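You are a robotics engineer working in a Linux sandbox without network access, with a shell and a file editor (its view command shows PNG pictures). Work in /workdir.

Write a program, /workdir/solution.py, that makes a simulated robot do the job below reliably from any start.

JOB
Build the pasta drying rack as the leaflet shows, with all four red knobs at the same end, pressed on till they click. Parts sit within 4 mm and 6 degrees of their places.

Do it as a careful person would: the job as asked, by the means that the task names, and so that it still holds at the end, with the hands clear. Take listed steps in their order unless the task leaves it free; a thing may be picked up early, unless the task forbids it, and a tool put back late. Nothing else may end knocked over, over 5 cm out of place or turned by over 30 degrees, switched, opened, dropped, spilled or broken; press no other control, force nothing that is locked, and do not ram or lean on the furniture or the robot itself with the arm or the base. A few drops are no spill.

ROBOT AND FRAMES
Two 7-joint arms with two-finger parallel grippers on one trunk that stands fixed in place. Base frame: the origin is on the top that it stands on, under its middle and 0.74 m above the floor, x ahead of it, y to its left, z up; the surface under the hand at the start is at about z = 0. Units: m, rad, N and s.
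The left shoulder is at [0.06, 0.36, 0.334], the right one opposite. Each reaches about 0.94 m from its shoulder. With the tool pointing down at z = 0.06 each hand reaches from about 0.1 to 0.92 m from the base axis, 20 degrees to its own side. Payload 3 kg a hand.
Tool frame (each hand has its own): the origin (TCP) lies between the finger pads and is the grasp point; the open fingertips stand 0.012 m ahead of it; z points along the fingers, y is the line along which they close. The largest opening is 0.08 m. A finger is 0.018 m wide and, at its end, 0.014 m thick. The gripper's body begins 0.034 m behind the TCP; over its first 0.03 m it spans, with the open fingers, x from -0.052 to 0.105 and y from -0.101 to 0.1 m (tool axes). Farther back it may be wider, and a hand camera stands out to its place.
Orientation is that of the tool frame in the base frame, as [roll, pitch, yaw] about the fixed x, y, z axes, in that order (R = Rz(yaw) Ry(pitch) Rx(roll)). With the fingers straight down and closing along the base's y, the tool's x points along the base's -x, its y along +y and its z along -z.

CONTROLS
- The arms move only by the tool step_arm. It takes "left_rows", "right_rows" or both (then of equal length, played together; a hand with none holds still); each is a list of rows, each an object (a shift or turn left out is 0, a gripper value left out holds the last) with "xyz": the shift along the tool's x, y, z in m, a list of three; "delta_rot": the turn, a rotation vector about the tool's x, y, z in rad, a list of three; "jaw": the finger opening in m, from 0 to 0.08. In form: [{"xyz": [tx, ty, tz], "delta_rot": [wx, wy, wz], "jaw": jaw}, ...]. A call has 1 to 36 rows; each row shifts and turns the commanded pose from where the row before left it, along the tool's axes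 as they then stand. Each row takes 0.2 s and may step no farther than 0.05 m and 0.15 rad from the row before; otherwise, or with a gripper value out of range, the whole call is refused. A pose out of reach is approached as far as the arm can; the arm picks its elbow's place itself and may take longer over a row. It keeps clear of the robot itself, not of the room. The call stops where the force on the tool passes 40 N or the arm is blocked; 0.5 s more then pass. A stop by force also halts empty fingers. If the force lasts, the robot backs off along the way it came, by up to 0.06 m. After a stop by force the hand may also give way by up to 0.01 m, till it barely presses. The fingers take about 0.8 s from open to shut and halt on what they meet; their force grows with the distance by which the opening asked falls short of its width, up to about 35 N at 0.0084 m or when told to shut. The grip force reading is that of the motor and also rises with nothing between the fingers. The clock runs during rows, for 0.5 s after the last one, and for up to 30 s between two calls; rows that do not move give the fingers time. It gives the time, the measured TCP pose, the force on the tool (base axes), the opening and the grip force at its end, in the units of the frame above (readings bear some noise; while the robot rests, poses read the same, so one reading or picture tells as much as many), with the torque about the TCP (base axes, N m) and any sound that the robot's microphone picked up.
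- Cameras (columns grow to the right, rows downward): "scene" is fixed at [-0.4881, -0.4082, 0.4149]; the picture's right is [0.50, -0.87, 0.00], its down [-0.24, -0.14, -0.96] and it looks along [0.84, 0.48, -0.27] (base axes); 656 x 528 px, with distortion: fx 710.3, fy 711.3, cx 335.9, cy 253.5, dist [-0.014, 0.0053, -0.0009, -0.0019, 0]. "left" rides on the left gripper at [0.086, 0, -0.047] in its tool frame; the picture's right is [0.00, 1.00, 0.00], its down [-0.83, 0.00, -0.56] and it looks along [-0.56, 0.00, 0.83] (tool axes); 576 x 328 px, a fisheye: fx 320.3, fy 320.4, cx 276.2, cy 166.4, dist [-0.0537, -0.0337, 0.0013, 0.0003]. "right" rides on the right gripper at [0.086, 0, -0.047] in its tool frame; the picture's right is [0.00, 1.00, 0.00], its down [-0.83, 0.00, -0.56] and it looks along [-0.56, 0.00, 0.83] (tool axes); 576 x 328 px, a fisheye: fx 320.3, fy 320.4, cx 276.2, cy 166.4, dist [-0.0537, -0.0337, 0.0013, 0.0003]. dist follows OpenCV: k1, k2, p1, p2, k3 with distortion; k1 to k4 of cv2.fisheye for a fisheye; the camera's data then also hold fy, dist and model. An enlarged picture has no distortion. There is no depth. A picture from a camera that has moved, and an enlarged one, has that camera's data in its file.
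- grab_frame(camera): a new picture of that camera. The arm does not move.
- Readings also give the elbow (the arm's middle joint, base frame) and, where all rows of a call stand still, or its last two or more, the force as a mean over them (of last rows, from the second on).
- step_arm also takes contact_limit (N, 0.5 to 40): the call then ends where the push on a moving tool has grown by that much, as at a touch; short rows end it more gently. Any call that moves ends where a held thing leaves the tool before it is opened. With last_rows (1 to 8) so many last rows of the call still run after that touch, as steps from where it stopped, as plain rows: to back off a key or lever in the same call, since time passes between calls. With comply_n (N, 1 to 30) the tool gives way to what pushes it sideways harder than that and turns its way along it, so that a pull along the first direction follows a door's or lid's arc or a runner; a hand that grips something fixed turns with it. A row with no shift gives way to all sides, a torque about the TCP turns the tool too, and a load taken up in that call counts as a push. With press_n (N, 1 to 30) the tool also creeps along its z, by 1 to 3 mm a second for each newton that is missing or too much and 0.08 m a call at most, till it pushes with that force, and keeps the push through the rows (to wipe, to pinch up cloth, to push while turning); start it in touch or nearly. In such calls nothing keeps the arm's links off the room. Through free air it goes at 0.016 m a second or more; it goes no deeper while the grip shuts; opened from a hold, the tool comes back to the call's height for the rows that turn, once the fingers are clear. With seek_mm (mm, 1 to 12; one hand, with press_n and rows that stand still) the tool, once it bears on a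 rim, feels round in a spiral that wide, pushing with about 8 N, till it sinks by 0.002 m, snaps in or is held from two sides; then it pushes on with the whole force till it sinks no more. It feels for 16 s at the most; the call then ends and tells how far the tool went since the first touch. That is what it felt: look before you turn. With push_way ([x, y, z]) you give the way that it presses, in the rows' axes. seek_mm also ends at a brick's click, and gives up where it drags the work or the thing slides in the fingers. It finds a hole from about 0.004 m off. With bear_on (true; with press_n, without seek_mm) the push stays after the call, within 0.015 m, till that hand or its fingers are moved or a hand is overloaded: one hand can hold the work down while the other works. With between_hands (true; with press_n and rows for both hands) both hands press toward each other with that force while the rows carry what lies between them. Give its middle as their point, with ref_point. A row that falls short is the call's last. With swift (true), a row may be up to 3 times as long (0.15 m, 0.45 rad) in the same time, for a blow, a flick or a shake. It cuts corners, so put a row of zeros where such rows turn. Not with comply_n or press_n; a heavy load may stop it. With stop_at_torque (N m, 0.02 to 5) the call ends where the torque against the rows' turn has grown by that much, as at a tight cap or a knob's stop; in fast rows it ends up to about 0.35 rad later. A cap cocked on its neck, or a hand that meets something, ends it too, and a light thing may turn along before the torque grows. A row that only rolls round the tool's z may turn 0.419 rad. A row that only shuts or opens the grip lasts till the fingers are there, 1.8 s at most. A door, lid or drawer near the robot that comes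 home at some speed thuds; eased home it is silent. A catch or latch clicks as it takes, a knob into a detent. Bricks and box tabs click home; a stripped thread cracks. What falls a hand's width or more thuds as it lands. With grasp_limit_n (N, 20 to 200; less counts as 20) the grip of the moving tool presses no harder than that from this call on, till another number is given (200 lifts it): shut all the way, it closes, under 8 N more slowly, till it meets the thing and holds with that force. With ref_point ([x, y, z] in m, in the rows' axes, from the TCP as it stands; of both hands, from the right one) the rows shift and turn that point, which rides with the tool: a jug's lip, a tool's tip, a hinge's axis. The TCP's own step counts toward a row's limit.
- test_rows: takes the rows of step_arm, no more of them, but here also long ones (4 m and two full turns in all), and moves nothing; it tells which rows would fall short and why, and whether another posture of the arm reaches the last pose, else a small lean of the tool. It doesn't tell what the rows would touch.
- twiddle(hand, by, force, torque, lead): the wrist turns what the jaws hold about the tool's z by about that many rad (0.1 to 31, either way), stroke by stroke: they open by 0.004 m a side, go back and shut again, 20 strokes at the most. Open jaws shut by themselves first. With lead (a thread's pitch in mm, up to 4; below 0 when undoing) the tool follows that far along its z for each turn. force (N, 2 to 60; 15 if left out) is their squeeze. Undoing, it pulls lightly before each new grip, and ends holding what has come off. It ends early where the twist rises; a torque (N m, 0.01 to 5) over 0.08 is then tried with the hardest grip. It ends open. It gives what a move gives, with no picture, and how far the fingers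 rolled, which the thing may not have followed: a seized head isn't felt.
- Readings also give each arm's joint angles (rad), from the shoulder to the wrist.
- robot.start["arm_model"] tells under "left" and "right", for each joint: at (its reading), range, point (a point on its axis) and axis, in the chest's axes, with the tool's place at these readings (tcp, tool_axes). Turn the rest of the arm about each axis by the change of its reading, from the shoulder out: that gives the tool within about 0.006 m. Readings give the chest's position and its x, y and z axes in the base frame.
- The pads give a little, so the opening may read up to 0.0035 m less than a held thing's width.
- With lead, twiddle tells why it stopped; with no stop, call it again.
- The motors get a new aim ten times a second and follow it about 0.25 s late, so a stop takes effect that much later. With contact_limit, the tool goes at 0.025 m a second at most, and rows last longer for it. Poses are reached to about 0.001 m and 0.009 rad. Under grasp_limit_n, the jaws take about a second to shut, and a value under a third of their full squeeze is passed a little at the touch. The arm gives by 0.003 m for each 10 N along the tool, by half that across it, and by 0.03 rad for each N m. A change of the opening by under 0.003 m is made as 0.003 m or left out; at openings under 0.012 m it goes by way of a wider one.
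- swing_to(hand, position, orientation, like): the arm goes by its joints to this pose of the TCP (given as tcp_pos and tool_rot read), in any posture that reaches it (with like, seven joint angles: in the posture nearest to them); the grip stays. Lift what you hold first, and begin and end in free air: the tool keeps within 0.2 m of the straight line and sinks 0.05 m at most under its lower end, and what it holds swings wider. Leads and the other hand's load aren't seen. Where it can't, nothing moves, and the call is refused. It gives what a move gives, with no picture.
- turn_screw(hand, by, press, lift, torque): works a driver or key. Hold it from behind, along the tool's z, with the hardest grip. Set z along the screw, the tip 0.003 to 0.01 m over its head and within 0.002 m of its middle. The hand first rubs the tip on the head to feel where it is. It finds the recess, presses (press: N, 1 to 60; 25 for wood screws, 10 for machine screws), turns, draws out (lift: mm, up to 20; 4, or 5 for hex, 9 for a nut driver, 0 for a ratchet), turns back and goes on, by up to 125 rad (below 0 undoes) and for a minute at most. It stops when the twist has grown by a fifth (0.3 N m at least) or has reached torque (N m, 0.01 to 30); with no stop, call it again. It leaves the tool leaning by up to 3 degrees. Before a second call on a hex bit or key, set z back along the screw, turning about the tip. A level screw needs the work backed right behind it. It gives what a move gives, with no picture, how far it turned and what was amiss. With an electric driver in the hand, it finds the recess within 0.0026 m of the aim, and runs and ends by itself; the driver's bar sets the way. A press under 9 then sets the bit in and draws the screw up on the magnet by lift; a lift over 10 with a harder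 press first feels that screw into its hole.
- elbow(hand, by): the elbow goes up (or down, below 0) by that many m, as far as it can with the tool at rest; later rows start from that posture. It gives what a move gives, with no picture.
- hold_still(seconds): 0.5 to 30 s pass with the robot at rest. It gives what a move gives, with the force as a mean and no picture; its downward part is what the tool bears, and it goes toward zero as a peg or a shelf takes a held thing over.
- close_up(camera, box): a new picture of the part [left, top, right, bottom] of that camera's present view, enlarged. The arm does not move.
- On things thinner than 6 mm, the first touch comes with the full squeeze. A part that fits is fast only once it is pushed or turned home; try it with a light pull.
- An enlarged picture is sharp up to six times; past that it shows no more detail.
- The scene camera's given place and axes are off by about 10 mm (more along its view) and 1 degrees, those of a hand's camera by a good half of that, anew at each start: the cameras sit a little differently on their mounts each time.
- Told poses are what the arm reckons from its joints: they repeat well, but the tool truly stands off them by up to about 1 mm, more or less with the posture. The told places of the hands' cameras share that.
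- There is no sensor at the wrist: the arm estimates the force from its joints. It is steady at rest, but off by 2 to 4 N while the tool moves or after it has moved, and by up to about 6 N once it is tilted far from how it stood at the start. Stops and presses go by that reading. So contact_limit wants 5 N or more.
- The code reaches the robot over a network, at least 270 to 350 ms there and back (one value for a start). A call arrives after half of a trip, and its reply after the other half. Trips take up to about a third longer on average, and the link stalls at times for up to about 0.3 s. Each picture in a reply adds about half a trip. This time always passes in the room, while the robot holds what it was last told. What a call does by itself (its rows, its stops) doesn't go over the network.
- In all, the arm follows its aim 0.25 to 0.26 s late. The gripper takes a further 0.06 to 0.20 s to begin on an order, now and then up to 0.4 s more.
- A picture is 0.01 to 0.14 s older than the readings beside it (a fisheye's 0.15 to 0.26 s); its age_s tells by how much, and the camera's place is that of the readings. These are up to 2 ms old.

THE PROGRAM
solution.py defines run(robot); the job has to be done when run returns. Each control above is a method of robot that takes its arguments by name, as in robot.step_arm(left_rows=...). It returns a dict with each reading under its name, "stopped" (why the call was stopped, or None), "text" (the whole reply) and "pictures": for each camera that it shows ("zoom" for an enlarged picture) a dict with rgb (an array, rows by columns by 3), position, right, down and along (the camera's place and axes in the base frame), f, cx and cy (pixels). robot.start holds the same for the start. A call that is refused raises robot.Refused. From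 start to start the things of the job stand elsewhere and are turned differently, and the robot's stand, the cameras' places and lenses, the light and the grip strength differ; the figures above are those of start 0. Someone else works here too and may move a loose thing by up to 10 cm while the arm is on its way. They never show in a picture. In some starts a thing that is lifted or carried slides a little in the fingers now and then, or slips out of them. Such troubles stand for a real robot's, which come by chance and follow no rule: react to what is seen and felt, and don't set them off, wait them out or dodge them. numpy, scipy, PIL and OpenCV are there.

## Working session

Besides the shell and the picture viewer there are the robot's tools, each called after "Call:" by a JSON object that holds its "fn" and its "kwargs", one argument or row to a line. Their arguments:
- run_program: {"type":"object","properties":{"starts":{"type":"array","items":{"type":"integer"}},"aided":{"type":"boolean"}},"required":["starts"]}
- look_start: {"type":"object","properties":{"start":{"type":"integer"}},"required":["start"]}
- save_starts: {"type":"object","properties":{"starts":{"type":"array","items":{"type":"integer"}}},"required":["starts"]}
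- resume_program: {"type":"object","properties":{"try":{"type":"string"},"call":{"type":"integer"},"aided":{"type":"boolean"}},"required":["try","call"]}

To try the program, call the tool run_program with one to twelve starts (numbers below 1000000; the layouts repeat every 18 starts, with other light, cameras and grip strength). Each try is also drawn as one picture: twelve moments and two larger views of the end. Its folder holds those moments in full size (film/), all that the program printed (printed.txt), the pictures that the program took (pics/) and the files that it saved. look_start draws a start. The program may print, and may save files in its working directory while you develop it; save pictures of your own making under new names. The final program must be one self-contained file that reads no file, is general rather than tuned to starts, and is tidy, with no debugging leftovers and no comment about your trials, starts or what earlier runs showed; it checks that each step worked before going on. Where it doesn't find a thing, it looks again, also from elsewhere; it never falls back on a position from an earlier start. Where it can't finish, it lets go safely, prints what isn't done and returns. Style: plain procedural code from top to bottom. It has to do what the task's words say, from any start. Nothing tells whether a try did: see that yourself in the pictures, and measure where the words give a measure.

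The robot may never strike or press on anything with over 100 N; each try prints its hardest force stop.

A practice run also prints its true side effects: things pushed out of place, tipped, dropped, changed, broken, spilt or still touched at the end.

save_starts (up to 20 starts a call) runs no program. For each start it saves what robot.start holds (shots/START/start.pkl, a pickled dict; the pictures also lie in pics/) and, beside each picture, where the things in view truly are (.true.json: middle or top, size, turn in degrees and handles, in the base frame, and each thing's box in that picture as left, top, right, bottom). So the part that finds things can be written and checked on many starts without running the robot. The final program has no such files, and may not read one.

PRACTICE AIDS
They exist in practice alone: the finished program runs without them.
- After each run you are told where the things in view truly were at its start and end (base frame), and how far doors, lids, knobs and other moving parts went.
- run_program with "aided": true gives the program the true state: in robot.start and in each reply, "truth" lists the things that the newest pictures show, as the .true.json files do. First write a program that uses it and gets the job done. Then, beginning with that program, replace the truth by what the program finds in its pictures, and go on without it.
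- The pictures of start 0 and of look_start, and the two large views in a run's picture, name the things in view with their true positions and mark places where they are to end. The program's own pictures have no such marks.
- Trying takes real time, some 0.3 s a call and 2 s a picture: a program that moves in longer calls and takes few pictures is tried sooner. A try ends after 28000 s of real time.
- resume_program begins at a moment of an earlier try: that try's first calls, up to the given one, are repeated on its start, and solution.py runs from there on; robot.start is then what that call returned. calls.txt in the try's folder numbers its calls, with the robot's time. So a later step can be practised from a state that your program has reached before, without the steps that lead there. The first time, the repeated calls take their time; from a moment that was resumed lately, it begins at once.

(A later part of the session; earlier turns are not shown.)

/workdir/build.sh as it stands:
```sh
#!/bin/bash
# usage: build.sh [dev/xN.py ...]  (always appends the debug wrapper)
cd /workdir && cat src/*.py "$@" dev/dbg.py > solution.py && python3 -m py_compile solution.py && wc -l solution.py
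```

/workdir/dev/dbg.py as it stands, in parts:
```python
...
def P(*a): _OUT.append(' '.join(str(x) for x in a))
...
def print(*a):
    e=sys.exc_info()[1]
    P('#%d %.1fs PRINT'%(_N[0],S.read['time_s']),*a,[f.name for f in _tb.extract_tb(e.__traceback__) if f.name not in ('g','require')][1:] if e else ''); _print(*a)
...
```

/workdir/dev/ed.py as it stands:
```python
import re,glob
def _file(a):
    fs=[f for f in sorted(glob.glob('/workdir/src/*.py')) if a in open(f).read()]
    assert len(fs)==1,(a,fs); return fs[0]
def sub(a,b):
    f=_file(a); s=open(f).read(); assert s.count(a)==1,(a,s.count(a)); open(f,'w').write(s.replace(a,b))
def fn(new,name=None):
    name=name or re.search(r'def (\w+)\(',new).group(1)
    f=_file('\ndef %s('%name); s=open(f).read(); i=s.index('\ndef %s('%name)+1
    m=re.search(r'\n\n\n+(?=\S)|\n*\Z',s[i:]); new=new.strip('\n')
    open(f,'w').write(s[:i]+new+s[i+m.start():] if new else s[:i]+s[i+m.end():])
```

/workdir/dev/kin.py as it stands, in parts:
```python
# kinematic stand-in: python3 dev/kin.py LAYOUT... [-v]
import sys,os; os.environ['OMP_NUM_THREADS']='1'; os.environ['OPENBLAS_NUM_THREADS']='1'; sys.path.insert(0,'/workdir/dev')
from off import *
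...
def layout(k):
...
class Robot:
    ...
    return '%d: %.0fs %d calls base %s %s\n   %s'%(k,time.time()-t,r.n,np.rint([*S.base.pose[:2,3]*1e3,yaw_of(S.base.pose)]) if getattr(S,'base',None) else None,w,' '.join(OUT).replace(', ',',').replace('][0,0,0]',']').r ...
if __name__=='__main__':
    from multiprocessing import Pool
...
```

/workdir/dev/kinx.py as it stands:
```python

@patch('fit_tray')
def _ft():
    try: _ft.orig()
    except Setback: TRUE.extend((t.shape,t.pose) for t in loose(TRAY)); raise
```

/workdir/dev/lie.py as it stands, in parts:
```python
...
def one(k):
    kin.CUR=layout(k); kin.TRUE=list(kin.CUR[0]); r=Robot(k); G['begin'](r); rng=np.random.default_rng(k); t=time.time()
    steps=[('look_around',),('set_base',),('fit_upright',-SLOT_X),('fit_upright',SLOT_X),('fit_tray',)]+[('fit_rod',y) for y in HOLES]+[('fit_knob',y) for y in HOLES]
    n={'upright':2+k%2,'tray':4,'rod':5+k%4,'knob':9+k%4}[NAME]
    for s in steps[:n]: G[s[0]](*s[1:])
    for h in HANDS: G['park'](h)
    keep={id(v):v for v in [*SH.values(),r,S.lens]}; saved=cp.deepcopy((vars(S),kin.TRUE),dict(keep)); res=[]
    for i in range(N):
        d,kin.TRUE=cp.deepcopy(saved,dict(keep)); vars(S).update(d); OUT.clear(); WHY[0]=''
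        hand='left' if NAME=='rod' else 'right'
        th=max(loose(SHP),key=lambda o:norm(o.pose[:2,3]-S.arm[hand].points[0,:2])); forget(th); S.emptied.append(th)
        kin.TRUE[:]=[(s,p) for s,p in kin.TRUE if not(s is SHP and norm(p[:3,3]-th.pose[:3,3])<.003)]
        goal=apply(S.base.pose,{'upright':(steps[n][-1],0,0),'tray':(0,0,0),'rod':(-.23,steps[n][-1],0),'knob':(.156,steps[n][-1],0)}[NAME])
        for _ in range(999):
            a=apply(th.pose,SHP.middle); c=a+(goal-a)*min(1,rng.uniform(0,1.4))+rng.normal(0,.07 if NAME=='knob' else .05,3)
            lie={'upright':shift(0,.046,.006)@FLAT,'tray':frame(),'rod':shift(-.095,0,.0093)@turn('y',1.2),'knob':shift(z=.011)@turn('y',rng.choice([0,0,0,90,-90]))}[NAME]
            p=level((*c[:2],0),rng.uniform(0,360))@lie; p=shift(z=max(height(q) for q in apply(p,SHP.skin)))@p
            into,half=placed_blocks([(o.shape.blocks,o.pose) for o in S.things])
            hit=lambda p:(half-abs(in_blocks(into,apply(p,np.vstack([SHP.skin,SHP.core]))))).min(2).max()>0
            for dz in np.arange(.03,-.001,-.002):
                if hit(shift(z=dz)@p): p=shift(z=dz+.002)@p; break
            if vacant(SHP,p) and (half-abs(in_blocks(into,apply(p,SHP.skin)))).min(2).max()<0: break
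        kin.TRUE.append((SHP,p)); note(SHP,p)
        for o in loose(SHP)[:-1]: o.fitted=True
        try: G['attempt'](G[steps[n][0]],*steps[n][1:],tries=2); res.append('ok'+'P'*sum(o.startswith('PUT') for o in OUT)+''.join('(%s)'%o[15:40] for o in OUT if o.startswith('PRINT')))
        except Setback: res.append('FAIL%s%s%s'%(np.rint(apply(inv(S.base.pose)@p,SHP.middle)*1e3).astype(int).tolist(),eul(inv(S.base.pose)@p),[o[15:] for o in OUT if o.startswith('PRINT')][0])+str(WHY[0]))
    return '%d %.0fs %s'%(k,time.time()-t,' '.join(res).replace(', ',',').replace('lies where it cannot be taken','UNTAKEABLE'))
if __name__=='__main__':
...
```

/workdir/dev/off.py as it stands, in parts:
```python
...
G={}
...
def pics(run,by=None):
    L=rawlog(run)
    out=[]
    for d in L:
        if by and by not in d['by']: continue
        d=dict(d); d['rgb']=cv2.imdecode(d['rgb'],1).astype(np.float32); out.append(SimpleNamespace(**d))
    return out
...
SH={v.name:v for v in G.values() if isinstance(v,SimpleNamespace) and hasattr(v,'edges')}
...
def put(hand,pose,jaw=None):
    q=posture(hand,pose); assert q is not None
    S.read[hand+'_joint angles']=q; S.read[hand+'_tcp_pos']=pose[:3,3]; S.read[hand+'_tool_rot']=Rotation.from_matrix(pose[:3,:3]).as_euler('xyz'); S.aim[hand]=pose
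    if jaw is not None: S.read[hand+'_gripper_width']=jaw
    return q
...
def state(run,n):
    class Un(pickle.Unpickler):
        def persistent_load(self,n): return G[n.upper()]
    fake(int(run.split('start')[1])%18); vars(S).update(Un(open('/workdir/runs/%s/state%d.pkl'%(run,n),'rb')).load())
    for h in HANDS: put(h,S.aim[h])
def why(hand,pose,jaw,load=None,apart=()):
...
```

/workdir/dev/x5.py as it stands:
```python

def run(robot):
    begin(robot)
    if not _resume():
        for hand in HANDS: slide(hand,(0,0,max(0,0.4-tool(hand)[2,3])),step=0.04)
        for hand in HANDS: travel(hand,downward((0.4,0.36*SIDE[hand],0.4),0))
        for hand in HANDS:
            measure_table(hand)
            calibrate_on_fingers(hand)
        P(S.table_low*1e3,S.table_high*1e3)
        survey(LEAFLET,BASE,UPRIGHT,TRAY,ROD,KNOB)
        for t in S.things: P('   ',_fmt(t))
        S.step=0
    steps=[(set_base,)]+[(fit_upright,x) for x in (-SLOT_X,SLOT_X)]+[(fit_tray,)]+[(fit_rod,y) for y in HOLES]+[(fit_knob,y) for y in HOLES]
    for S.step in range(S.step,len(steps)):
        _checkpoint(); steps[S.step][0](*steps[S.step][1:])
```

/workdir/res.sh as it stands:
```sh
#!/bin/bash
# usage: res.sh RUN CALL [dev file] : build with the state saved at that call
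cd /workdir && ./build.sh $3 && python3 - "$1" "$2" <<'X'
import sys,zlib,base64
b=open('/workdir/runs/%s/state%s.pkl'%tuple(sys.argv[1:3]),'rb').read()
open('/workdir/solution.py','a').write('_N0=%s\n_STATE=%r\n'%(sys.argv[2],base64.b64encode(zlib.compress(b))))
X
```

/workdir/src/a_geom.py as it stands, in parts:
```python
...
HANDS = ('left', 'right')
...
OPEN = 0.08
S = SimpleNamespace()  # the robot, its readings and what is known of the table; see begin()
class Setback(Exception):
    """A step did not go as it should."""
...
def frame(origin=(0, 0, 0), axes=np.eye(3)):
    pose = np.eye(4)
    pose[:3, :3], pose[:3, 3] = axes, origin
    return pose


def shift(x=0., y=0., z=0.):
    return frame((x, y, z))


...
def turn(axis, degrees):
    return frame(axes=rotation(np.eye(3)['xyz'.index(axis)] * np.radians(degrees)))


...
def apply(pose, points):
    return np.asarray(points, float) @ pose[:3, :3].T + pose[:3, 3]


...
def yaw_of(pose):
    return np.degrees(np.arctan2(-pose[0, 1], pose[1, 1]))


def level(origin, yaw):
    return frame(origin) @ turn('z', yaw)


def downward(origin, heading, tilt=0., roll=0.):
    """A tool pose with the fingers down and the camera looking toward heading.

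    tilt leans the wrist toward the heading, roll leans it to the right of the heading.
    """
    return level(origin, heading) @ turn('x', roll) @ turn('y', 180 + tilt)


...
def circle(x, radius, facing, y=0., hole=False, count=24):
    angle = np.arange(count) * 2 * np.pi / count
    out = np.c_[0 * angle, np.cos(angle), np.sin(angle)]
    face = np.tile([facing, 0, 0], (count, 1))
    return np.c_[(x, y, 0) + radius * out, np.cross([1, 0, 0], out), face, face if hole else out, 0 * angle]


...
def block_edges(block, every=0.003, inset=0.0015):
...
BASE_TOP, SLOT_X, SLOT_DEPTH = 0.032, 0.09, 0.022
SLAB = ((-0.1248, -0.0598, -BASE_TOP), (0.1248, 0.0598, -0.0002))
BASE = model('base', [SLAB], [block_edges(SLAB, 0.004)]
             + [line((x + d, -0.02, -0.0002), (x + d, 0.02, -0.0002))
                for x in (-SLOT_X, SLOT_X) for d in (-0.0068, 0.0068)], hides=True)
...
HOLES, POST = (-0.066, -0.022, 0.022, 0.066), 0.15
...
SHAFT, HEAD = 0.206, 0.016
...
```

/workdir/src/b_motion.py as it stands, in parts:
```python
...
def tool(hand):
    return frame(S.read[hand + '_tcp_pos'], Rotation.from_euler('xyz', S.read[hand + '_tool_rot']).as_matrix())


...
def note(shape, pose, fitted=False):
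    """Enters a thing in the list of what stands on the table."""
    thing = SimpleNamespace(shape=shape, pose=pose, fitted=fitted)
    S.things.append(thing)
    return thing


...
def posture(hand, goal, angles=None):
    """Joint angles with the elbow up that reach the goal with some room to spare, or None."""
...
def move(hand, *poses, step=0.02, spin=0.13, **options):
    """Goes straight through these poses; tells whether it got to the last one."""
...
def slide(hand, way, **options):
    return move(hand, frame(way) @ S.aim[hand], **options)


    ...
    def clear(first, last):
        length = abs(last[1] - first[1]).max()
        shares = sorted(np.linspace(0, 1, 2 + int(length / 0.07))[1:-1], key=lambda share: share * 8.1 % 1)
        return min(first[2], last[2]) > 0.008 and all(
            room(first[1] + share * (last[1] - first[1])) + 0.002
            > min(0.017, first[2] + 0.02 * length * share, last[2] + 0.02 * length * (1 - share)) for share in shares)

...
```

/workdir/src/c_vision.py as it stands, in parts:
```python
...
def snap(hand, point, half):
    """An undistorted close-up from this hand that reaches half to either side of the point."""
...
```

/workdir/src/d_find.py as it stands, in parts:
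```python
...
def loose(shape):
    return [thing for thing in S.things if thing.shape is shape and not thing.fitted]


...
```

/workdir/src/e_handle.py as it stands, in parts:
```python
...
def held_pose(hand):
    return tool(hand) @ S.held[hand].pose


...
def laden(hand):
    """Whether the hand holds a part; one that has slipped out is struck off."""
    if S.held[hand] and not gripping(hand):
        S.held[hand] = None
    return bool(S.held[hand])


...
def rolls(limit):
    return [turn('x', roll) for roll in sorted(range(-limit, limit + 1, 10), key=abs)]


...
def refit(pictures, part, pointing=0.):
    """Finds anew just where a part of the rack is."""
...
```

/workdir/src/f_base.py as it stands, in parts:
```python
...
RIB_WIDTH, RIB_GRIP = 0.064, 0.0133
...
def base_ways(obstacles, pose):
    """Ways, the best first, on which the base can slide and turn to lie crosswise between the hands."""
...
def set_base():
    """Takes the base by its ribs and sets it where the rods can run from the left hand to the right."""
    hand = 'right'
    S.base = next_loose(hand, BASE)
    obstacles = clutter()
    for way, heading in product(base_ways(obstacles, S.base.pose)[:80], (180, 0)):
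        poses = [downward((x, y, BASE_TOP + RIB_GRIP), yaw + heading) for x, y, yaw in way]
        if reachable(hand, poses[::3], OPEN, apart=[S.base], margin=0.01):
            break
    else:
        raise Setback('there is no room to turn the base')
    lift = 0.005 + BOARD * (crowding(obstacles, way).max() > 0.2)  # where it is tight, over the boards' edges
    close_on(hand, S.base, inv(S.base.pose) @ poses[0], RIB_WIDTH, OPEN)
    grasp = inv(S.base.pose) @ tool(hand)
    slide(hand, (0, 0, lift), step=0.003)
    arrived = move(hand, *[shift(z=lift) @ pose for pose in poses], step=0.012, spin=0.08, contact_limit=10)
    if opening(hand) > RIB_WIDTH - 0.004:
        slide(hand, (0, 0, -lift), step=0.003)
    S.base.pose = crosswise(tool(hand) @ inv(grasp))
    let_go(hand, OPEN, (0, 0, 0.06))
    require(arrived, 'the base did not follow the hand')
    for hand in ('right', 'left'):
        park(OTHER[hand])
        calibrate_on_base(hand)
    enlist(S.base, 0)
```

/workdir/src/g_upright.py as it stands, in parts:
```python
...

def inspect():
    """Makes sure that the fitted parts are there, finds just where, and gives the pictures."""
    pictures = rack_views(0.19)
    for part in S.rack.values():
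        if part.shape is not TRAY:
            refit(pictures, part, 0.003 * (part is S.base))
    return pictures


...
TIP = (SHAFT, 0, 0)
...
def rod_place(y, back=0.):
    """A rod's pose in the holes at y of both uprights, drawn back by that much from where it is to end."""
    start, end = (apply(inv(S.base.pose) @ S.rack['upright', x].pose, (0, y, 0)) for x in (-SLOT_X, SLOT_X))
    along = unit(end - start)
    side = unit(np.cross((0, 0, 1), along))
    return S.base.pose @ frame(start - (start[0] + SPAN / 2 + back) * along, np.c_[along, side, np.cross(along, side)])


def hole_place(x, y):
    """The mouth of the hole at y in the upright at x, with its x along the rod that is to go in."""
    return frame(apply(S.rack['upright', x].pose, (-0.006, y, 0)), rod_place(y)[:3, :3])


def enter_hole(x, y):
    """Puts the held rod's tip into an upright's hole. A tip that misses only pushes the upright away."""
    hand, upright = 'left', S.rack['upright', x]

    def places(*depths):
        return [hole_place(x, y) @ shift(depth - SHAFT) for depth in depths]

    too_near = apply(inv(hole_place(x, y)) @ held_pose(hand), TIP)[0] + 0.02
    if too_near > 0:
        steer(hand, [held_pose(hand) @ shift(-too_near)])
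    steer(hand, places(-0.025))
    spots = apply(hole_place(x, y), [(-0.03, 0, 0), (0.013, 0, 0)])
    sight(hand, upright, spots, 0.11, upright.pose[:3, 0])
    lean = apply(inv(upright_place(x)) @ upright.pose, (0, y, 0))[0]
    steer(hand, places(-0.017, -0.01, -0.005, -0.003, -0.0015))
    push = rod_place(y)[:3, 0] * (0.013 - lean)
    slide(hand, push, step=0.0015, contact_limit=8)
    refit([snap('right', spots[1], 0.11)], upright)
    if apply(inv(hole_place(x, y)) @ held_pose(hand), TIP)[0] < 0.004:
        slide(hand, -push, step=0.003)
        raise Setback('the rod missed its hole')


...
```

View /workdir/tmp/m.png

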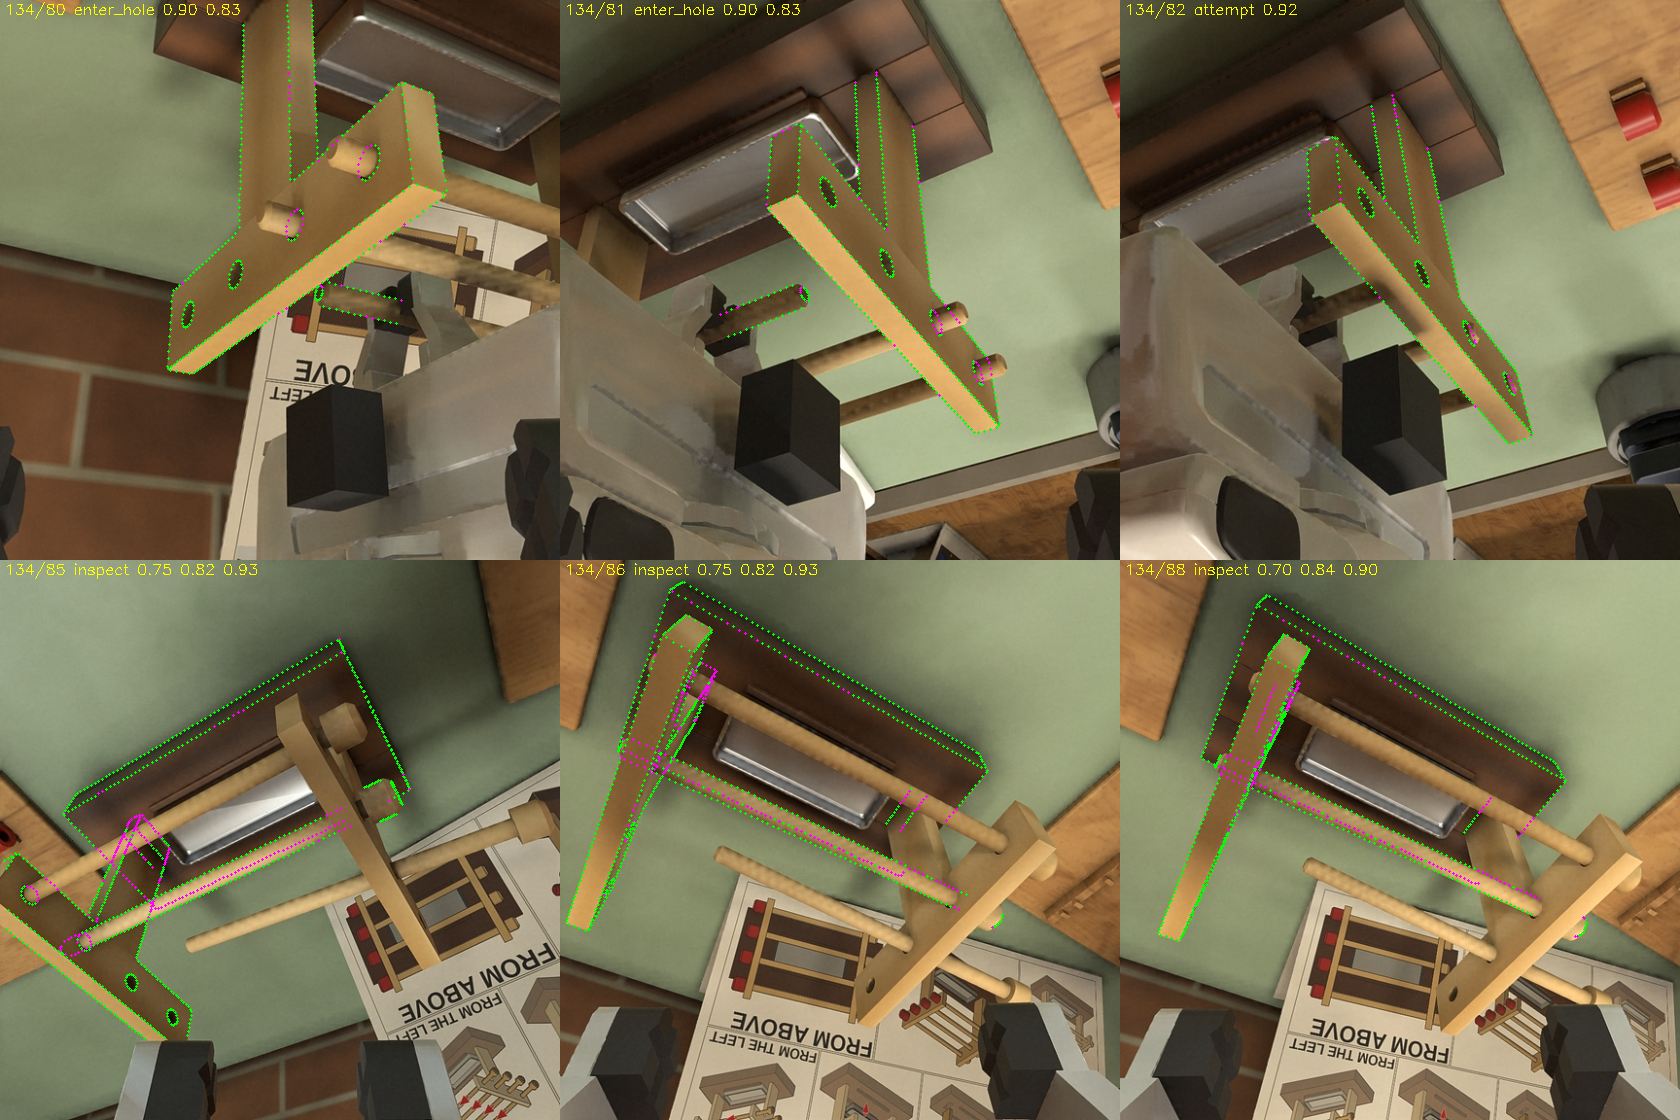

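```bash
cd /workdir && cat > tmp/a.py <<'X'
import sys; sys.path.insert(0,'dev')
from off import *
R='035_start134'; state(R,277); P=pics(R); 
p=P[89]; S.things=[]; 
for n,pose,f in p.things:
    t=note(SH[n],pose,f); l=(inv(S.base.pose)@pose)
    if f: print(n,l[:3,3]*1e3,Rotation.from_matrix(l[:3,:3]).as_euler('xyz',degrees=True))
    if f and n=='upright': S.rack[n,SLOT_X*np.sign(l[0,3])]=t
    if f and n=='rod' and l[0,3]>-.12: S.rack[n,min(HOLES,key=lambda y:abs(y-l[1,3]))]=t
for h,b in zip(HANDS,P[88].hands): put(h,b[1])
y=HOLES[0]; end=rod_place(y,HEAD)
for tilt,spin in product((0,20,40),rolls(50)[::4]):
    touch = spin @ downward((0, 0, 0), 0, -tilt) @ shift(0.009, 0, -0.009 if tilt else -0.003)
    print(tilt,why('left',end@shift(-.028)@touch,0,apart=[S.rack['rod',y]]),why('left',end@touch,0,apart=[S.rack['rod',y]]))
print(tool('right'))
X
python3 tmp/a.py
```

```text
base [ 0.374 -0.151 -0.348] [ 0.    -0.003  0.087]
upright [-94.592  -0.919 128.019] [-0.196 -3.853  0.158]
upright [ 90.323  -0.736 127.504] [0.131 0.212 0.079]
tray [-1.372  0.476 -0.849] [-2.533 -0.318 -0.143]
rod [-105.648  -67.474  127.819] [0.001 0.202 0.278]
rod [-105.023  -23.945  127.593] [0.001 0.098 0.243]
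rod [-165.826   20.152  127.06 ] [-0.008  0.092  0.333]
0 no posture no posture
0 no posture no posture
0 no posture no posture
20 no posture no posture
20 no posture no posture
20 no posture no posture
40 no posture no posture
40 no posture no posture
40 no posture no posture
[[-0.863 -0.503  0.03   0.298]
 [-0.503  0.864  0.018  0.102]
 [-0.035  0.001 -0.999  0.321]
 [ 0.     0.     0.     1.   ]]
```

```bash
cd /workdir && cat >> tmp/a.py <<'X'
print(end)
touch = downward((0, 0, 0), 0, 0) @ shift(0.009, 0, -0.003)
print(end@touch, posture('left',end@touch))
for tilt,spin in product((0,20,40),rolls(50)):
    touch = spin @ downward((0, 0, 0), 0, -tilt) @ shift(0.009, 0, -0.009 if tilt else -0.003)
    print(tilt,round(np.degrees(np.arcsin(spin[2,1]))),why('left',end@shift(-.028)@touch,0,apart=[S.rack['rod',y]]),why('left',end@touch,0,apart=[S.rack['rod',y]]),posture('left',end@shift(-.028)@touch))
print(S.arm['left'].low,S.arm['left'].high)
X
python3 tmp/a.py | tail -42 | grep -v "no posture no posture"; grep -A3 "lay_fingers .left" runs/035_start134/trace.txt | head -8 | cut -c1-200
```

```text
[[-0.     1.     0.     0.304]
 [-1.    -0.    -0.005  0.248]
 [-0.005 -0.     1.     0.161]
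 [ 0.     0.     0.     1.   ]]
[[ 0.     1.    -0.     0.304]
 [ 1.    -0.     0.005  0.257]
 [ 0.005 -0.    -1.     0.164]
 [ 0.     0.     0.     1.   ]] None
0 -20 {'to_things': (-27.3, [26, 924], (37, 930)), 'to_other': (18.0, [30, 924], (35, 930))} {'to_things': (-42.8, [26, 924], (37, 930)), 'to_other': (-0.6, [30, 924], (35, 930))} [ 0.255 -0.389 -0.004  2.928  0.098  0.945 -1.389]
0 -30 {'to_things': (-7.3, [30, 923], (37, 930)), 'to_other': (17.8, [30, 924], (35, 930))} {'to_things': (-27.2, [30, 923], (37, 930)), 'to_other': (-2.5, [30, 924], (35, 930))} [ 0.234 -0.257 -0.007  2.812  0.12   1.103 -1.424]
0 -40 {'to_things': (-2.7, [25, 346], (37, 930))} {'to_things': (-1.7, [17, 112], (37, 930)), 'to_other': (9.7, [30, 923], (35, 930))} [ 0.215 -0.123 -0.008  2.698  0.134  1.257 -1.45 ]
0 -50 {'to_things': (-1.3, [17, 385], (37, 930))} {'to_things': (-4.0, [17, 615], (37, 930))} [ 0.2    0.01  -0.01   2.588  0.143  1.409 -1.468]
20 -20 {'to_things': (-1.0, [25, 241], (37, 930))} {'to_things': (-0.3, [24, 355], (37, 930))} [ 0.093 -0.405 -0.015  2.956  0.45   0.961 -1.758]
20 -30 {'to_things': (-4.5, [24, 153], (37, 930))} {'to_things': (-4.4, [24, 153], (37, 930))} [ 0.071 -0.272 -0.018  2.845  0.411  1.11  -1.708]
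20 -40 {'to_things': (-1.9, [24, 96], (37, 930))} {'to_things': (-2.0, [24, 96], (37, 930))} [ 0.052 -0.14  -0.018  2.736  0.384  1.255 -1.663]
20 -50 {'to_things': (-0.3, [24, 88], (37, 930))} {'to_things': (-1.2, [23, 869], (37, 930))} [ 0.037 -0.009 -0.017  2.632  0.366  1.397 -1.619]
40 -20 {'to_things': (-3.3, [25, 197], (37, 930))} {'to_things': (-4.4, [25, 353], (37, 930))} [-0.074 -0.317 -0.036  2.95   0.749  1.073 -2.109]
40 -30 {'to_things': (-4.1, [24, 104], (37, 930))} {'to_things': (-4.0, [24, 104], (37, 930))} [-0.092 -0.21  -0.032  2.863  0.68   1.185 -1.991]
40 -40 {'to_things': (-4.0, [25, 95], (37, 930))} {'to_things': (-0.1, [24, 95], (37, 930))} [-0.106 -0.102 -0.029  2.777  0.628  1.298 -1.884]
40 -50 {'to_things': (-1.8, [25, 94], (37, 930))} {'to_things': (-0.3, [24, 94], (37, 930))} [-0.119  0.006 -0.025  2.693  0.589  1.411 -1.784]
[-2.822 -1.688 -2.822  0.145 -2.822 -0.536 -3.608] [2.822 1.688 2.822 2.997 2.822 3.084 2.037]
#208 466.4s > lay_fingers [left,rodT[302.8, 231.1, 160.5][-0.0, 0.2, -89.7],T[303.7, 248.2, 160.8][-0.0, 0.3, -90.0]]
  #211 475.7s lay_fingers  -> None
#213 480.7s > examine [left,rodT[350.5, 587.2, 25.5][0.0, 0.0, -95.3]]
     best rod [57, 58] T[350.1, 587.5, 26.4][-0.0, -0.3, -95.4] d [-0.5  0.  -0.1 -0.1 -5.5 -0.4] q 0.84
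--
#284 631.2s > lay_fingers [left,rodT[302.6, 231.8, 160.5][-0.0, 0.1, -89.8],T[303.4, 248.0, 160.7][-0.0, 0.2, -90.0]]
  #287 641.7s lay_fingers  -> None
#288 643.1s > lay_fingers [left,rodT[346.4, 231.5, 160.4][-0.0, 0.1, -89.8],T[347.4, 248.0, 160.8][-0.0, 0.2, -90.0]]
```

```bash
cd /workdir && python3 - <<'X'
import sys; sys.path.insert(0,'dev')
from ed import *
sub("""    push = rod_place(y)[:3, 0] * (0.013 - lean)
    slide(hand, push, step=0.0015, contact_limit=8)
    refit([snap('right', spots[1], 0.11)], upright)
    if apply(inv(hole_place(x, y)) @ held_pose(hand), TIP)[0] < 0.004:
        slide(hand, -push, step=0.003)
        raise Setback('the rod missed its hole')
""","""    outside, axes = S.aim[hand], rod_place(y)[:3, :3]
    for depth, radius, count in ((0.013, 0, 1), (0.014, 0.001, 8), (0.016, 0.002, 12)):
        ways = circle(depth - lean, radius, 1, count=count)[:, :3] @ axes.T
        move(hand, *(frame(way) @ outside for way in (*ways, ways.mean(0))), step=0.0015, contact_limit=8)
        refit([snap('right', spots[1], 0.11)], upright)
        if apply(inv(hole_place(x, y)) @ held_pose(hand), TIP)[0] > 0.004:
            return
    move(hand, outside, step=0.003)
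    raise Setback('the rod missed its hole')
""")
sub('''    """Puts the held rod's tip into an upright's hole. A tip that misses only pushes the upright away."""''',
    '''    """Puts the held rod's tip into an upright's hole; stirs it round a little if it only pushes the upright away."""''')
sub("""    inspect()
    if not laden(hand):
        for earlier""","""    inspect()
    if not (laden(hand) or S.threaded):
        for earlier""")
X
cat > dev/bases.py <<'X'
# coverage for a moved base: python3 dev/bases.py N layouts...
import sys; sys.path.insert(0,'/workdir/dev')
import kin; from kin import *
import warnings; warnings.simplefilter('ignore')
N=int(sys.argv[1])
def free(p):
    pts=apply(p,block_edges(SLAB,.006)[:,:3])
    for P_,a,b in ((kin.CUR[1],.14,.12),(kin.CUR[2],.135,.11),(kin.CUR[0][0][1]@shift(y=.096),.21,.1),(kin.CUR[0][2][1],.065,.025)):
        l=abs(apply(inv(P_),pts))
        if ((l[:,0]<a+.005)&(l[:,1]<b+.005)).any(): return False
    return cdist(pts[:,:2],[(.06,.36),(.06,-.36)]).min()>.09 and norm(pts[:,:2],axis=1).min()>.05 and pts[:,0].min()>-.04
def one(k):
    rng=np.random.default_rng(k); res=[]; t=time.time()
    for i in range(N):
        kin.CUR=layout(k); kin.TRUE=list(kin.CUR[0]); OUT.clear()
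        for _ in range(500):
            a=rng.uniform(0,6.283); p=shift(*rng.uniform(.05,.1)*np.array([np.cos(a),np.sin(a)]))@kin.TRUE[1][1]
            if free(p): break
        else: res.append('-'); continue
        if k==17 and i==0: p=level((.15,.115,BASE_TOP),165)
        kin.TRUE[1]=(BASE,p); r=Robot(k); G['begin'](r)
        try: G['look_around'](); G['set_base'](); res.append('ok'+('(%.0f)'%min(r.worst)[0] if r.worst else ''))
        except Setback as e: res.append('FAIL%s%s'%(np.rint([*p[:2,3]*1e3,yaw_of(p)]).astype(int).tolist(),'' if 'no room' in str(e) else e))
    return '%d %.0fs %s'%(k,time.time()-t,' '.join(res).replace(', ',','))
if __name__=='__main__':
    from multiprocessing import Pool
    with Pool(2,maxtasksperchild=1) as p:
        for o in p.imap(one,[int(a) for a in sys.argv[2:]] or range(18)): print(o,flush=True)
X
timeout 575 python3 dev/bases.py 5
```

```text
0 22s ok ok ok ok ok
1 26s ok ok ok ok ok
2 21s ok ok ok ok ok
3 18s ok ok ok FAIL[170,41,-105] FAIL[157,27,-105]
4 22s ok ok ok ok ok
5 20s ok ok ok ok ok
6 19s ok ok ok ok ok
7 23s ok ok ok ok ok
8 20s ok ok ok ok ok
9 23s ok FAIL[171,63,-166] ok ok ok
10 24s ok ok ok ok ok
11 21s ok ok ok ok ok
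12 24s ok ok ok ok ok
13 22s ok ok ok ok ok
14 21s ok ok ok ok ok
15 20s ok ok ok ok ok
16 23s ok ok ok ok ok
17 19s FAIL[150,115,165] FAIL[151,88,165] ok ok ok
```

```bash
cd /workdir && cat > tmp/a.py <<'X'
import sys; sys.path.insert(0,'/workdir/dev')
import kin; from kin import *
for k,x,y,yaw in ((3,170,41,-105),(3,157,27,-105),(9,171,63,-166),(17,150,115,165),(17,151,88,165)):
    kin.CUR=layout(k); kin.TRUE=list(kin.CUR[0]); p=level((x/1e3,y/1e3,BASE_TOP),yaw); kin.TRUE[1]=(BASE,p); r=Robot(k); G['begin'](r); G['look_around']()
    for h in HANDS: G['park'](h)
    b=loose(BASE)[0]; print(k,x,y,yaw)
    for hand in HANDS:
      for hd in (0,180):
        print('  ',hand,hd,[(off,tilt,str({a[3:]:b[0] for a,b in w.items()}) if isinstance(w:=why(hand,p@turn('z',hd)@downward((off,0,RIB_GRIP),0,tilt),OPEN,apart=[b]),dict) else 'NP') for off,tilt in ((0,0),(.03,0),(-.03,0),(0,15),(0,-15))])
X
python3 tmp/a.py | tr -d "'\""
```

```text
3 170 41 -105
   left 0 [(0, 0, {}), (0.03, 0, {}), (-0.03, 0, {}), (0, 15, {}), (0, -15, {mast: 18.1})]
   left 180 [(0, 0, {}), (0.03, 0, {}), (-0.03, 0, {}), (0, 15, NP), (0, -15, {})]
   right 0 [(0, 0, {mast: 8.2}), (0.03, 0, {mast: 15.5}), (-0.03, 0, {mast: 12.7}), (0, 15, {}), (0, -15, {})]
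   right 180 [(0, 0, {mast: 8.2}), (0.03, 0, {mast: 12.6}), (-0.03, 0, {mast: 15.5}), (0, 15, {}), (0, -15, {})]
3 157 27 -105
   left 0 [(0, 0, {}), (0.03, 0, {mast: 16.8}), (-0.03, 0, {}), (0, 15, {}), (0, -15, NP)]
   left 180 [(0, 0, {}), (0.03, 0, {}), (-0.03, 0, {}), (0, 15, NP), (0, -15, {})]
   right 0 [(0, 0, {mast: 4.9}), (0.03, 0, {mast: 19.6}), (-0.03, 0, {mast: 1.5}), (0, 15, {}), (0, -15, {mast: 9.1})]
   right 180 [(0, 0, {mast: 4.8}), (0.03, 0, {mast: 1.4}), (-0.03, 0, {mast: 19.6}), (0, 15, {mast: 9.0}), (0, -15, {})]
9 171 63 -166
   left 0 [(0, 0, {}), (0.03, 0, {}), (-0.03, 0, {}), (0, 15, {}), (0, -15, {})]
   left 180 [(0, 0, {}), (0.03, 0, {}), (-0.03, 0, {}), (0, 15, {}), (0, -15, NP)]
   right 0 [(0, 0, {mast: 6.3}), (0.03, 0, {mast: -16.2}), (-0.03, 0, {}), (0, 15, {}), (0, -15, {})]
   right 180 [(0, 0, {mast: 6.3}), (0.03, 0, {}), (-0.03, 0, {mast: -16.2}), (0, 15, {}), (0, -15, {})]
17 150 115 165
   left 0 [(0, 0, NP), (0.03, 0, NP), (-0.03, 0, NP), (0, 15, NP), (0, -15, {})]
   left 180 [(0, 0, NP), (0.03, 0, NP), (-0.03, 0, NP), (0, 15, {}), (0, -15, NP)]
   right 0 [(0, 0, {mast: 5.0}), (0.03, 0, {mast: -10.3}), (-0.03, 0, {}), (0, 15, {mast: -5.4}), (0, -15, {})]
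   right 180 [(0, 0, {mast: 5.1}), (0.03, 0, {}), (-0.03, 0, {mast: -10.2}), (0, 15, {}), (0, -15, {mast: -19.4})]
17 151 88 165
   left 0 [(0, 0, NP), (0.03, 0, NP), (-0.03, 0, {}), (0, 15, {}), (0, -15, {})]
   left 180 [(0, 0, NP), (0.03, 0, {}), (-0.03, 0, NP), (0, 15, {}), (0, -15, NP)]
   right 0 [(0, 0, {mast: -7.3}), (0.03, 0, {mast: -28.7}), (-0.03, 0, {mast: 16.2}), (0, 15, {mast: -1.5}), (0, -15, {})]
   right 180 [(0, 0, {mast: -7.1}), (0.03, 0, {mast: 16.3}), (-0.03, 0, {mast: -28.5}), (0, 15, {}), (0, -15, {mast: -25.1})]
```

```bash
cd /workdir && python3 - <<'X'
import sys; sys.path.insert(0,'dev')
from ed import *
sub("""    for way, heading in product(base_ways(obstacles, S.base.pose)[:80], (180, 0)):
        poses = [downward((x, y, BASE_TOP + RIB_GRIP), yaw + heading) for x, y, yaw in way]
""","""    for tilt, way, heading in product((0, 15, -15, 30, -30), base_ways(obstacles, S.base.pose)[:80], (180, 0)):
        height = BASE_TOP + RIB_GRIP + 0.001 * bool(tilt)
        poses = [downward((x, y, height), yaw + heading, tilt) for x, y, yaw in way]
""")
X
timeout 575 python3 dev/bases.py 12 3 9 17 10 2 13; ./build.sh; grep -B3 "PRINT Setback" runs/035_start147/trace.txt | cut -c1-200; grep -h "left the tool" runs/035*/trace.txt | cut -c1-180
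```

```text
3 58s ok ok ok ok ok ok ok ok ok ok ok ok
9 68s ok ok ok ok ok ok ok ok ok ok ok FAIL[102,170,-166]
17 65s ok ok ok ok ok ok ok ok ok ok ok ok
10 68s ok ok ok ok ok FAIL[177,206,180] ok FAIL[105,208,180] ok ok ok ok
2 53s ok ok ok ok ok ok ok ok ok ok ok ok
13 48s ok ok ok ok ok ok ok ok ok ok ok ok
1797 solution.py
#558 1263.0s > pick [left,knobT[277.1, -278.2, 19.9][0.0, -0.1, -88.8],[T[-7.0, 0.0, 7.5][180.0, 0.1, -0.0],0.021,0.029,[0.0, 0.0, 50.0],T[0.0, 0.0, 0.0][0.0, 0.0, 0.0]]]
     locate knob [119] T[277.0, -278.0, 19.9][0.0, -0.1, -88.7] d [-0.2 -0.   0.1  0.   0.1  0.6] q 0.99
     best knob [119] T[277.0, -278.0, 20.0][0.0, -0.1, -88.7] d [ 0.  -0.   0.   0.   0.   0.2] q 0.98
#565 1280.9s PRINT Setback: the fingers missed the knob. ['fit_knob', 'slip_knob_on', 'fetch', 'rehandle', 'pick', 'take_hold', 'close_on']
     #45 102.7s step_arm ['stopped in row 4 (right hand): the held thing left the tool'] r F[ 0.6 -1.5  0.9] M[0.32, -0.06, 0.06] p[280.8, 42.9, 60.1] w15.4
     #317 714.8s swing_to ['stopped (left hand): the held thing left the tool'] l F[-0.4  1.6  0. ] M[-0.18, -0.05, 0.0] p[323.1, 491.1, 116.1] w0.0
     #123 278.3s step_arm ['stopped in row 4 (right hand): the held thing left the tool'] r F[-1.6 -0.1 -2.2] M[-0.12, -0.08, 0.0] p[405.2, -84.1, 194.7] w0.0
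     #45 101.8s step_arm ['stopped in row 5 (right hand): the held thing left the tool'] r F[0.3 0.3 0.2] M[-0.04, -0.01, -0.12] p[330.6, 15.2, 49.7] w31.2
     #171 434.5s step_arm ['stopped in row 5 (left hand): the held thing left the tool'] l F[-0.2 -0.2  0.8] M[0.39, -0.1, 0.03] p[403.6, 334.6, 58.3] w0.0
     #629 1363.5s step_arm ['stopped in row 4 (left hand): the held thing left the tool'] l F[ 0.3 -0.3 -0.1] M[-0.09, 0.11, -0.03] p[323.7, -77.2, 76.6] w0.0
```

```bash
cd /workdir && cat > dev/miss.py <<'X'


_rh=refit_held; _ERR=[(0,0),(.002,.001),(-.003,0),(0,-.006),(0,0)]
def refit_held(pictures,hand):
    _rh(pictures,hand)
    if hand=='left' and _ERR: S.held[hand].pose=S.held[hand].pose@shift(0,*_ERR.pop(0))
_LAST=10
X
./res.sh 035_start134 277 dev/miss.py
```

```text
1804 solution.py
```

Call:
{"fn": "resume_program", "kwargs": {
  "try": "035_start134",
  "call": 277,
  "aided": true
}}

```text
start 134: the program ran to its end; ended at 2054 s after 469 calls; force stops 0; side effects: none; picture: runs/036_start134/film.png
truly, at the start (base frame, m): pasta rack base middle [0.291, 0.128, 0.019], turned 93.0 degrees; flour tray middle [0.43, -0.101, 0.018], turned -125.0 degrees; rack upright middle [0.328, -0.21, 0.094], turned -90.0 degrees; rack upright middle [0.328, -0.275, 0.094], turned -90.0 degrees; drying rod middle [0.24, 0.502, 0.027], turned 175.0 degrees; drying rod middle [0.29, 0.497, 0.027], turned 175.0 degrees; drying rod middle [0.341, 0.492, 0.027], turned 175.0 degrees; drying rod middle [0.39, 0.488, 0.027], turned -5.0 degrees; rod knob middle [0.243, -0.065, 0.021], turned 0.0 degrees; rod knob middle [0.243, -0.125, 0.021], turned 0.0 degrees; rod knob middle [0.303, -0.065, 0.021], turned 0.0 degrees; rod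 knob middle [0.303, -0.125, 0.021], turned 0.0 degrees; pasta rack leaflet middle [0.581, 0.361, 0.133], turned -82.0 degrees; rod board middle [0.315, 0.495, 0.014], turned -95.0 degrees; upright board middle [0.328, -0.165, 0.015], turned -90.0 degrees
truly, at the end (base frame, m): pasta rack base middle [0.373, 0.132, 0.019], turned 88.0 degrees; flour tray middle [0.373, 0.133, 0.04], turned -92.0 degrees; rack upright middle [0.376, 0.222, 0.094], turned 87.0 degrees; rack upright middle [0.37, 0.039, 0.094], turned 88.0 degrees; drying rod middle [0.439, 0.13, 0.159], turned 179.0 degrees; drying rod middle [0.395, 0.138, 0.159], turned 178.0 degrees; drying rod middle [0.351, 0.14, 0.159], turned 178.0 degrees; drying rod middle [0.308, 0.139, 0.159], turned 178.0 degrees; rod knob middle [0.243, -0.065, 0.021], turned 0.0 degrees; rod knob middle [0.243, -0.125, 0.021], turned 0.0 degrees; rod knob middle [0.303, -0.065, 0.021], turned 0.0 degrees; rod knob middle [0.303, -0.125, 0.021], turned 0.0 degrees; gingham napkin middle [0.326, -0.468, 0.021], its own corners [[0.291, -0.417, 0.0], [0.237, -0.488, 0.0], [0.437, -0.566, 0.0], [0.397, -0.399, 0.0]], 32% lying open; pasta rack leaflet middle [0.581, 0.361, 0.133], turned -82.0 degrees; rod board middle [0.317, 0.494, 0.014], turned -95.0 degrees
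Setback: the rod missed its hole.
Setback: the knob lies where it cannot be taken.
Setback: the knob lies where it cannot be taken.
Setback: the knob lies where it cannot be taken.
Setback: the knob lies where it cannot be taken.
Setback: the knob lies where it cannot be taken.
Setback: the knob lies where it cannot be taken.
Setback: the knob lies where it cannot be taken.
Setback: the knob lies where it cannot be taken.
Setback: the knob lies where it cannot be taken.
Giving up, as 9 tries have failed. Not done: knob 1, knob 2, knob 3, knob 4, truing up.
```

```bash
cd /workdir && ./t 036_start134 'fit_rod' 75 200 'best rod\|locate rod\|lay_fing\|pick'
```

```text
== 036_start134
#277 617.3s > fit_rod [0.022]
 inspect 1 b[370.5,136.2,32.4]0.75 u[-84.3,-1.1]0.79 u[90.0,-0.8]0.89 r[-95.8,-67.8]0.93 r[-95.4,-24.0]0.84
 locate upright [5,6] T[369.4,220.3,160.4][0.1,2.4,-90.1] d [-0. 0. -0.1 0.2 -2. 0.1] q 0.85
 steer True [0.5,0.6,0.4] [0.5,-0.6,0.0] [-2.3 1. 3. ]
 locate upright [7] T[369.3,220.3,160.4][0.0,2.5,-90.0] d [0. 0. 0. 0.6 -0.9 -0.2] q 0.89
 steer True [-1.2,-0.0,0.2] [-1.2,1.0,0.4] [-3. 1.6 3.5]
#325 723.4s > find_threaded [0.022]
 locate upright [11,12] T[369.8,45.9,160.3][0.1,0.1,-90.2] d [-0.2 0.6 -0.6 0.1 -2.9 -0.7] q 0.91
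 steer True [-0.0,-0.5,-0.1] [-0.0,-0.2,0.3] [-4.4 -0.9 0.2]
 locate upright [13] T[369.4,36.9,160.1][0.2,3.6,-90.0] d [0. -0. -0. 0.1 0.2 0.3] q 0.90
 locate upright [14] T[369.0,42.7,160.4][0.5,1.0,-90.3] d [0. 0. -0. 1.1 -0.4 -0. ] q 0.88
 steer True [-0.4,0.2,0.3] [-0.4,0.1,0.9] [-0.5 4.5 6.4]
#359 791.3s > fit_rod [0.066]
 inspect 16 b[370.5,135.4,32.3]0.75 u[-90.1,-0.7]0.81 u[90.2,-0.4]0.87 r[-101.5,-66.8]0.91 r[-101.6,-23.5]0.93 r[-101.8,20.1]0.93
 locate upright [20,21] T[369.8,225.3,159.9][0.0,0.1,-90.2] d [0.1 0.2 0.2 -0. 1.5 -0. ] q 0.82
 steer True [-0.4,1.0,0.7] [-0.4,-0.1,0.9] [-2.3 1.2 -1. ]
 locate upright [22] T[370.0,216.1,160.1][0.1,3.7,-90.5] d [-0. -0. 0. -0.2 -0.2 0.4] q 0.83
 locate upright [23] T[371.1,215.4,160.1][0.3,3.7,-91.0] d [0. 0.2 0. 3.3 -2.6 -2.2] q 0.83
 locate upright [24] T[374.4,221.5,160.3][0.1,0.7,-92.3] d [0. 0.2 -0. 3.2 -2.1 -2.8] q 0.85
 steer True [-0.0,-0.2,0.0] [-0.0,-0.1,-0.2] [-2.3 -0.3 0.6]
#413 916.6s > find_threaded [0.066]
 locate upright [28,29] T[370.1,43.0,160.3][0.1,0.1,-91.7] d [-0. 0.1 -0.2 0.5 -1.2 -0.6] q 0.88
 steer True [0.9,-0.1,0.3] [0.9,0.2,0.3] [-3.7 0.2 2. ]
 locate upright [30] T[369.6,36.0,160.0][-0.1,2.9,-91.7] d [-0. 0.1 -0. 0.9 -0.9 -0.6] q 0.86
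 locate upright [31] T[369.3,35.1,160.0][0.0,3.3,-91.8] d [-0. 0.1 0. 1.5 -1.3 -0.7] q 0.85
 locate upright [32] T[368.9,33.9,160.0][0.2,3.5,-92.1] d [0. -0. 0. 0.7 0.3 -0.1] q 0.88
#446 985.8s PRINT Setback: the rod missed its hole. ['fit_rod','enter_hole']
#448 987.9s > find_rack []
 inspect 36 b[373.6,132.1,32.2]0.77 u[-95.5,0.0]0.80 u[89.9,-0.3]0.86 r[-103.6,-65.9]0.92 r[-106.2,-22.6]0.90 r[-105.8,21.4]0.93
#462 1024.6s > fit_rod [0.066]
 inspect 38 b[373.8,132.0,32.2]0.78 u[-95.5,-0.1]0.83 u[90.0,-0.3]0.85 r[-103.6,-65.9]0.94 r[-106.2,-22.7]0.90 r[-105.9,21.3]0.92
#468 1041.1s > find_threaded [0.066]
 locate upright [42,43] T[370.0,38.3,160.2][0.0,1.7,-92.0] d [-0.2 0.4 -0.4 0.9 -2.2 -1.7] q 0.92
 steer True [-0.5,-0.0,-0.0] [-0.5,-0.6,-0.2] [-2. -2. 0.8]
 locate upright [44] T[370.6,39.1,160.2][0.0,1.3,-92.0] d [0. 0. -0. 0. 0. 0.] q 0.90
 steer True [0.1,-0.5,-0.4] [0.1,0.2,-0.5] [-2.4 -0.3 1.5]
#497 1101.0s > fit_knob [-0.066]
 inspect 46 b[373.9,132.2,32.1]0.74 u[-89.9,-0.2]0.72 u[95.6,-0.4]0.75 r[-100.1,-66.1]0.93 r[-102.3,-22.7]0.89 r[-101.5,21.1]0.94 r[-95.1,64.9]0.86
 best knob [47,48] T[303.4,-64.6,20.1][0.1,0.1,-90.0] d [0.1 0.3 4.2 1.2 1.8 0.1] q 0.98
 locate knob [47,48] T[303.4,-64.6,20.2][0.1,0.1,-90.0] d [0. 0. 0.1 1.2 0.5 -0.1] q 0.98
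#512 1138.9s PRINT Setback: the knob lies where it cannot be taken. ['fit_knob','slip_knob_on','fetch','rehandle']
#514 1171.1s > find_rack []
 inspect 53 b[374.0,132.2,32.3]0.73 u[-89.9,-0.2]0.72 u[95.7,-0.3]0.78 r[-98.4,-66.3]0.72 r[-102.2,-22.7]0.86 r[-101.3,21.0]0.84 r[-95.1,64.9]0.86
#525 1202.6s > fit_knob [-0.066]
 inspect 55 b[374.1,132.1,32.3]0.74 u[-90.0,0.0]0.69 u[95.7,-0.4]0.81 r[-98.0,-66.3]0.83 r[-102.4,-22.7]0.84 r[-101.5,21.2]0.85 r[-95.3,65.2]0.82
 best knob [56,57] T[303.6,-64.4,20.4][0.1,0.2,-90.0] d [-0. 0.1 3.9 1.1 4.6 0.7] q 0.99
 locate knob [56,57] T[303.7,-64.4,20.5][0.1,0.3,-90.0] d [0. 0. 0.1 1.1 1.4 0.2] q 0.99
#541 1250.4s PRINT Setback: the knob lies where it cannot be taken. ['fit_knob','slip_knob_on','fetch','rehandle']
#543 1283.3s > find_rack []
 inspect 62 b[373.7,132.2,32.5]0.91 u[-90.0,-0.3]0.83 u[95.4,-0.3]0.84 r[-100.1,-66.2]0.91 r[-102.4,-22.9]0.87 r[-101.6,20.9]0.89 r[-95.3,64.8]0.86
#554 1313.9s > fit_knob [-0.066]
 inspect 64 b[373.8,132.2,32.6]0.90 u[-89.8,-0.5]0.82 u[95.4,-0.4]0.84 r[-99.9,-66.3]0.92 r[-102.2,-23.0]0.87 r[-101.4,20.8]0.90 r[-95.1,64.6]0.84
 best knob [65,66] T[303.4,-64.7,20.2][0.1,0.2,-90.0] d [0.1 0.2 4.1 1.5 3.3 -1.1] q 0.98
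 locate knob [65,66] T[303.4,-64.7,20.3][0.2,0.2,-90.0] d [0. 0. 0.1 1.5 1. -0.1] q 0.98
#570 1359.7s PRINT Setback: the knob lies where it cannot be taken. ['fit_knob','slip_knob_on','fetch','rehandle']
#572 1392.7s > find_rack []
 inspect 71 b[374.1,132.4,32.4]0.72 u[-89.9,-0.2]0.74 u[95.6,-0.2]0.84 r[-100.0,-66.4]0.91 r[-102.2,-22.8]0.88 r[-101.5,21.0]0.92 r[-95.3,65.0]0.91
#583 1423.9s > fit_knob [-0.066]
 inspect 73 b[373.9,132.2,32.2]0.72 u[-89.7,-0.6]0.81 u[95.6,-0.2]0.83 r[-100.0,-66.4]0.85 r[-102.3,-22.8]0.89 r[-101.6,21.0]0.88 r[-95.5,65.0]0.84
 best knob [74,75] T[303.6,-64.6,20.5][0.1,0.2,-90.1] d [-0.1 -0.1 0.6 1.2 3. 1.6] q 0.98
 locate knob [74,75] T[303.6,-64.6,20.5][0.1,0.2,-90.1] d [-0. -0. 0. 1.2 1. -0. ] q 0.98
#599 1470.6s PRINT Setback: the knob lies where it cannot be taken. ['fit_knob','slip_knob_on','fetch','rehandle']
#601 1503.2s > find_rack []
 inspect 80 b[373.8,132.2,32.1]0.77 u[-90.0,-0.1]0.74 u[95.6,-0.2]0.76 r[-100.1,-66.1]0.93 r[-102.3,-22.6]0.89 r[-101.5,21.1]0.93 r[-94.9,65.0]0.85
#612 1533.5s > fit_knob [-0.066]
 inspect 82 b[373.9,132.3,32.3]0.76 u[-89.9,-0.3]0.74 u[95.5,-0.4]0.77 r[-100.0,-66.2]0.92 r[-102.2,-22.9]0.89 r[-101.4,20.9]0.92 r[-94.9,64.8]0.81
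 best knob [83,84] T[303.5,-64.6,20.2][0.1,0.2,-90.0] d [0. 0.1 3.9 1.3 3.3 1.4] q 0.98
 locate knob [83,84] T[303.5,-64.6,20.3][0.1,0.2,-90.0] d [0. 0. 0.1 1.3 1. -0. ] q 0.98
#628 1580.6s PRINT Setback: the knob lies where it cannot be taken. ['fit_knob','slip_knob_on','fetch','rehandle']
#630 1611.6s > find_rack []
 inspect 89 b[373.8,132.6,32.0]0.75 u[-89.9,-0.0]0.70 u[95.8,-0.2]0.79 r[-100.0,-66.3]0.82 r[-102.2,-22.7]0.85 r[-101.3,21.1]0.85 r[-95.1,65.1]0.86
#641 1641.8s > fit_knob [-0.066]
 inspect 91 b[373.9,132.0,32.3]0.74 u[-89.9,-0.0]0.69 u[95.6,-0.3]0.80 r[-98.1,-66.2]0.75 r[-102.3,-22.8]0.86 r[-101.4,21.0]0.84 r[-95.1,65.0]0.83
 best knob [92,93] T[303.3,-64.5,20.1][0.1,0.2,-90.1] d [-0. 0.2 0.3 1.1 3.3 0.4] q 0.98
```

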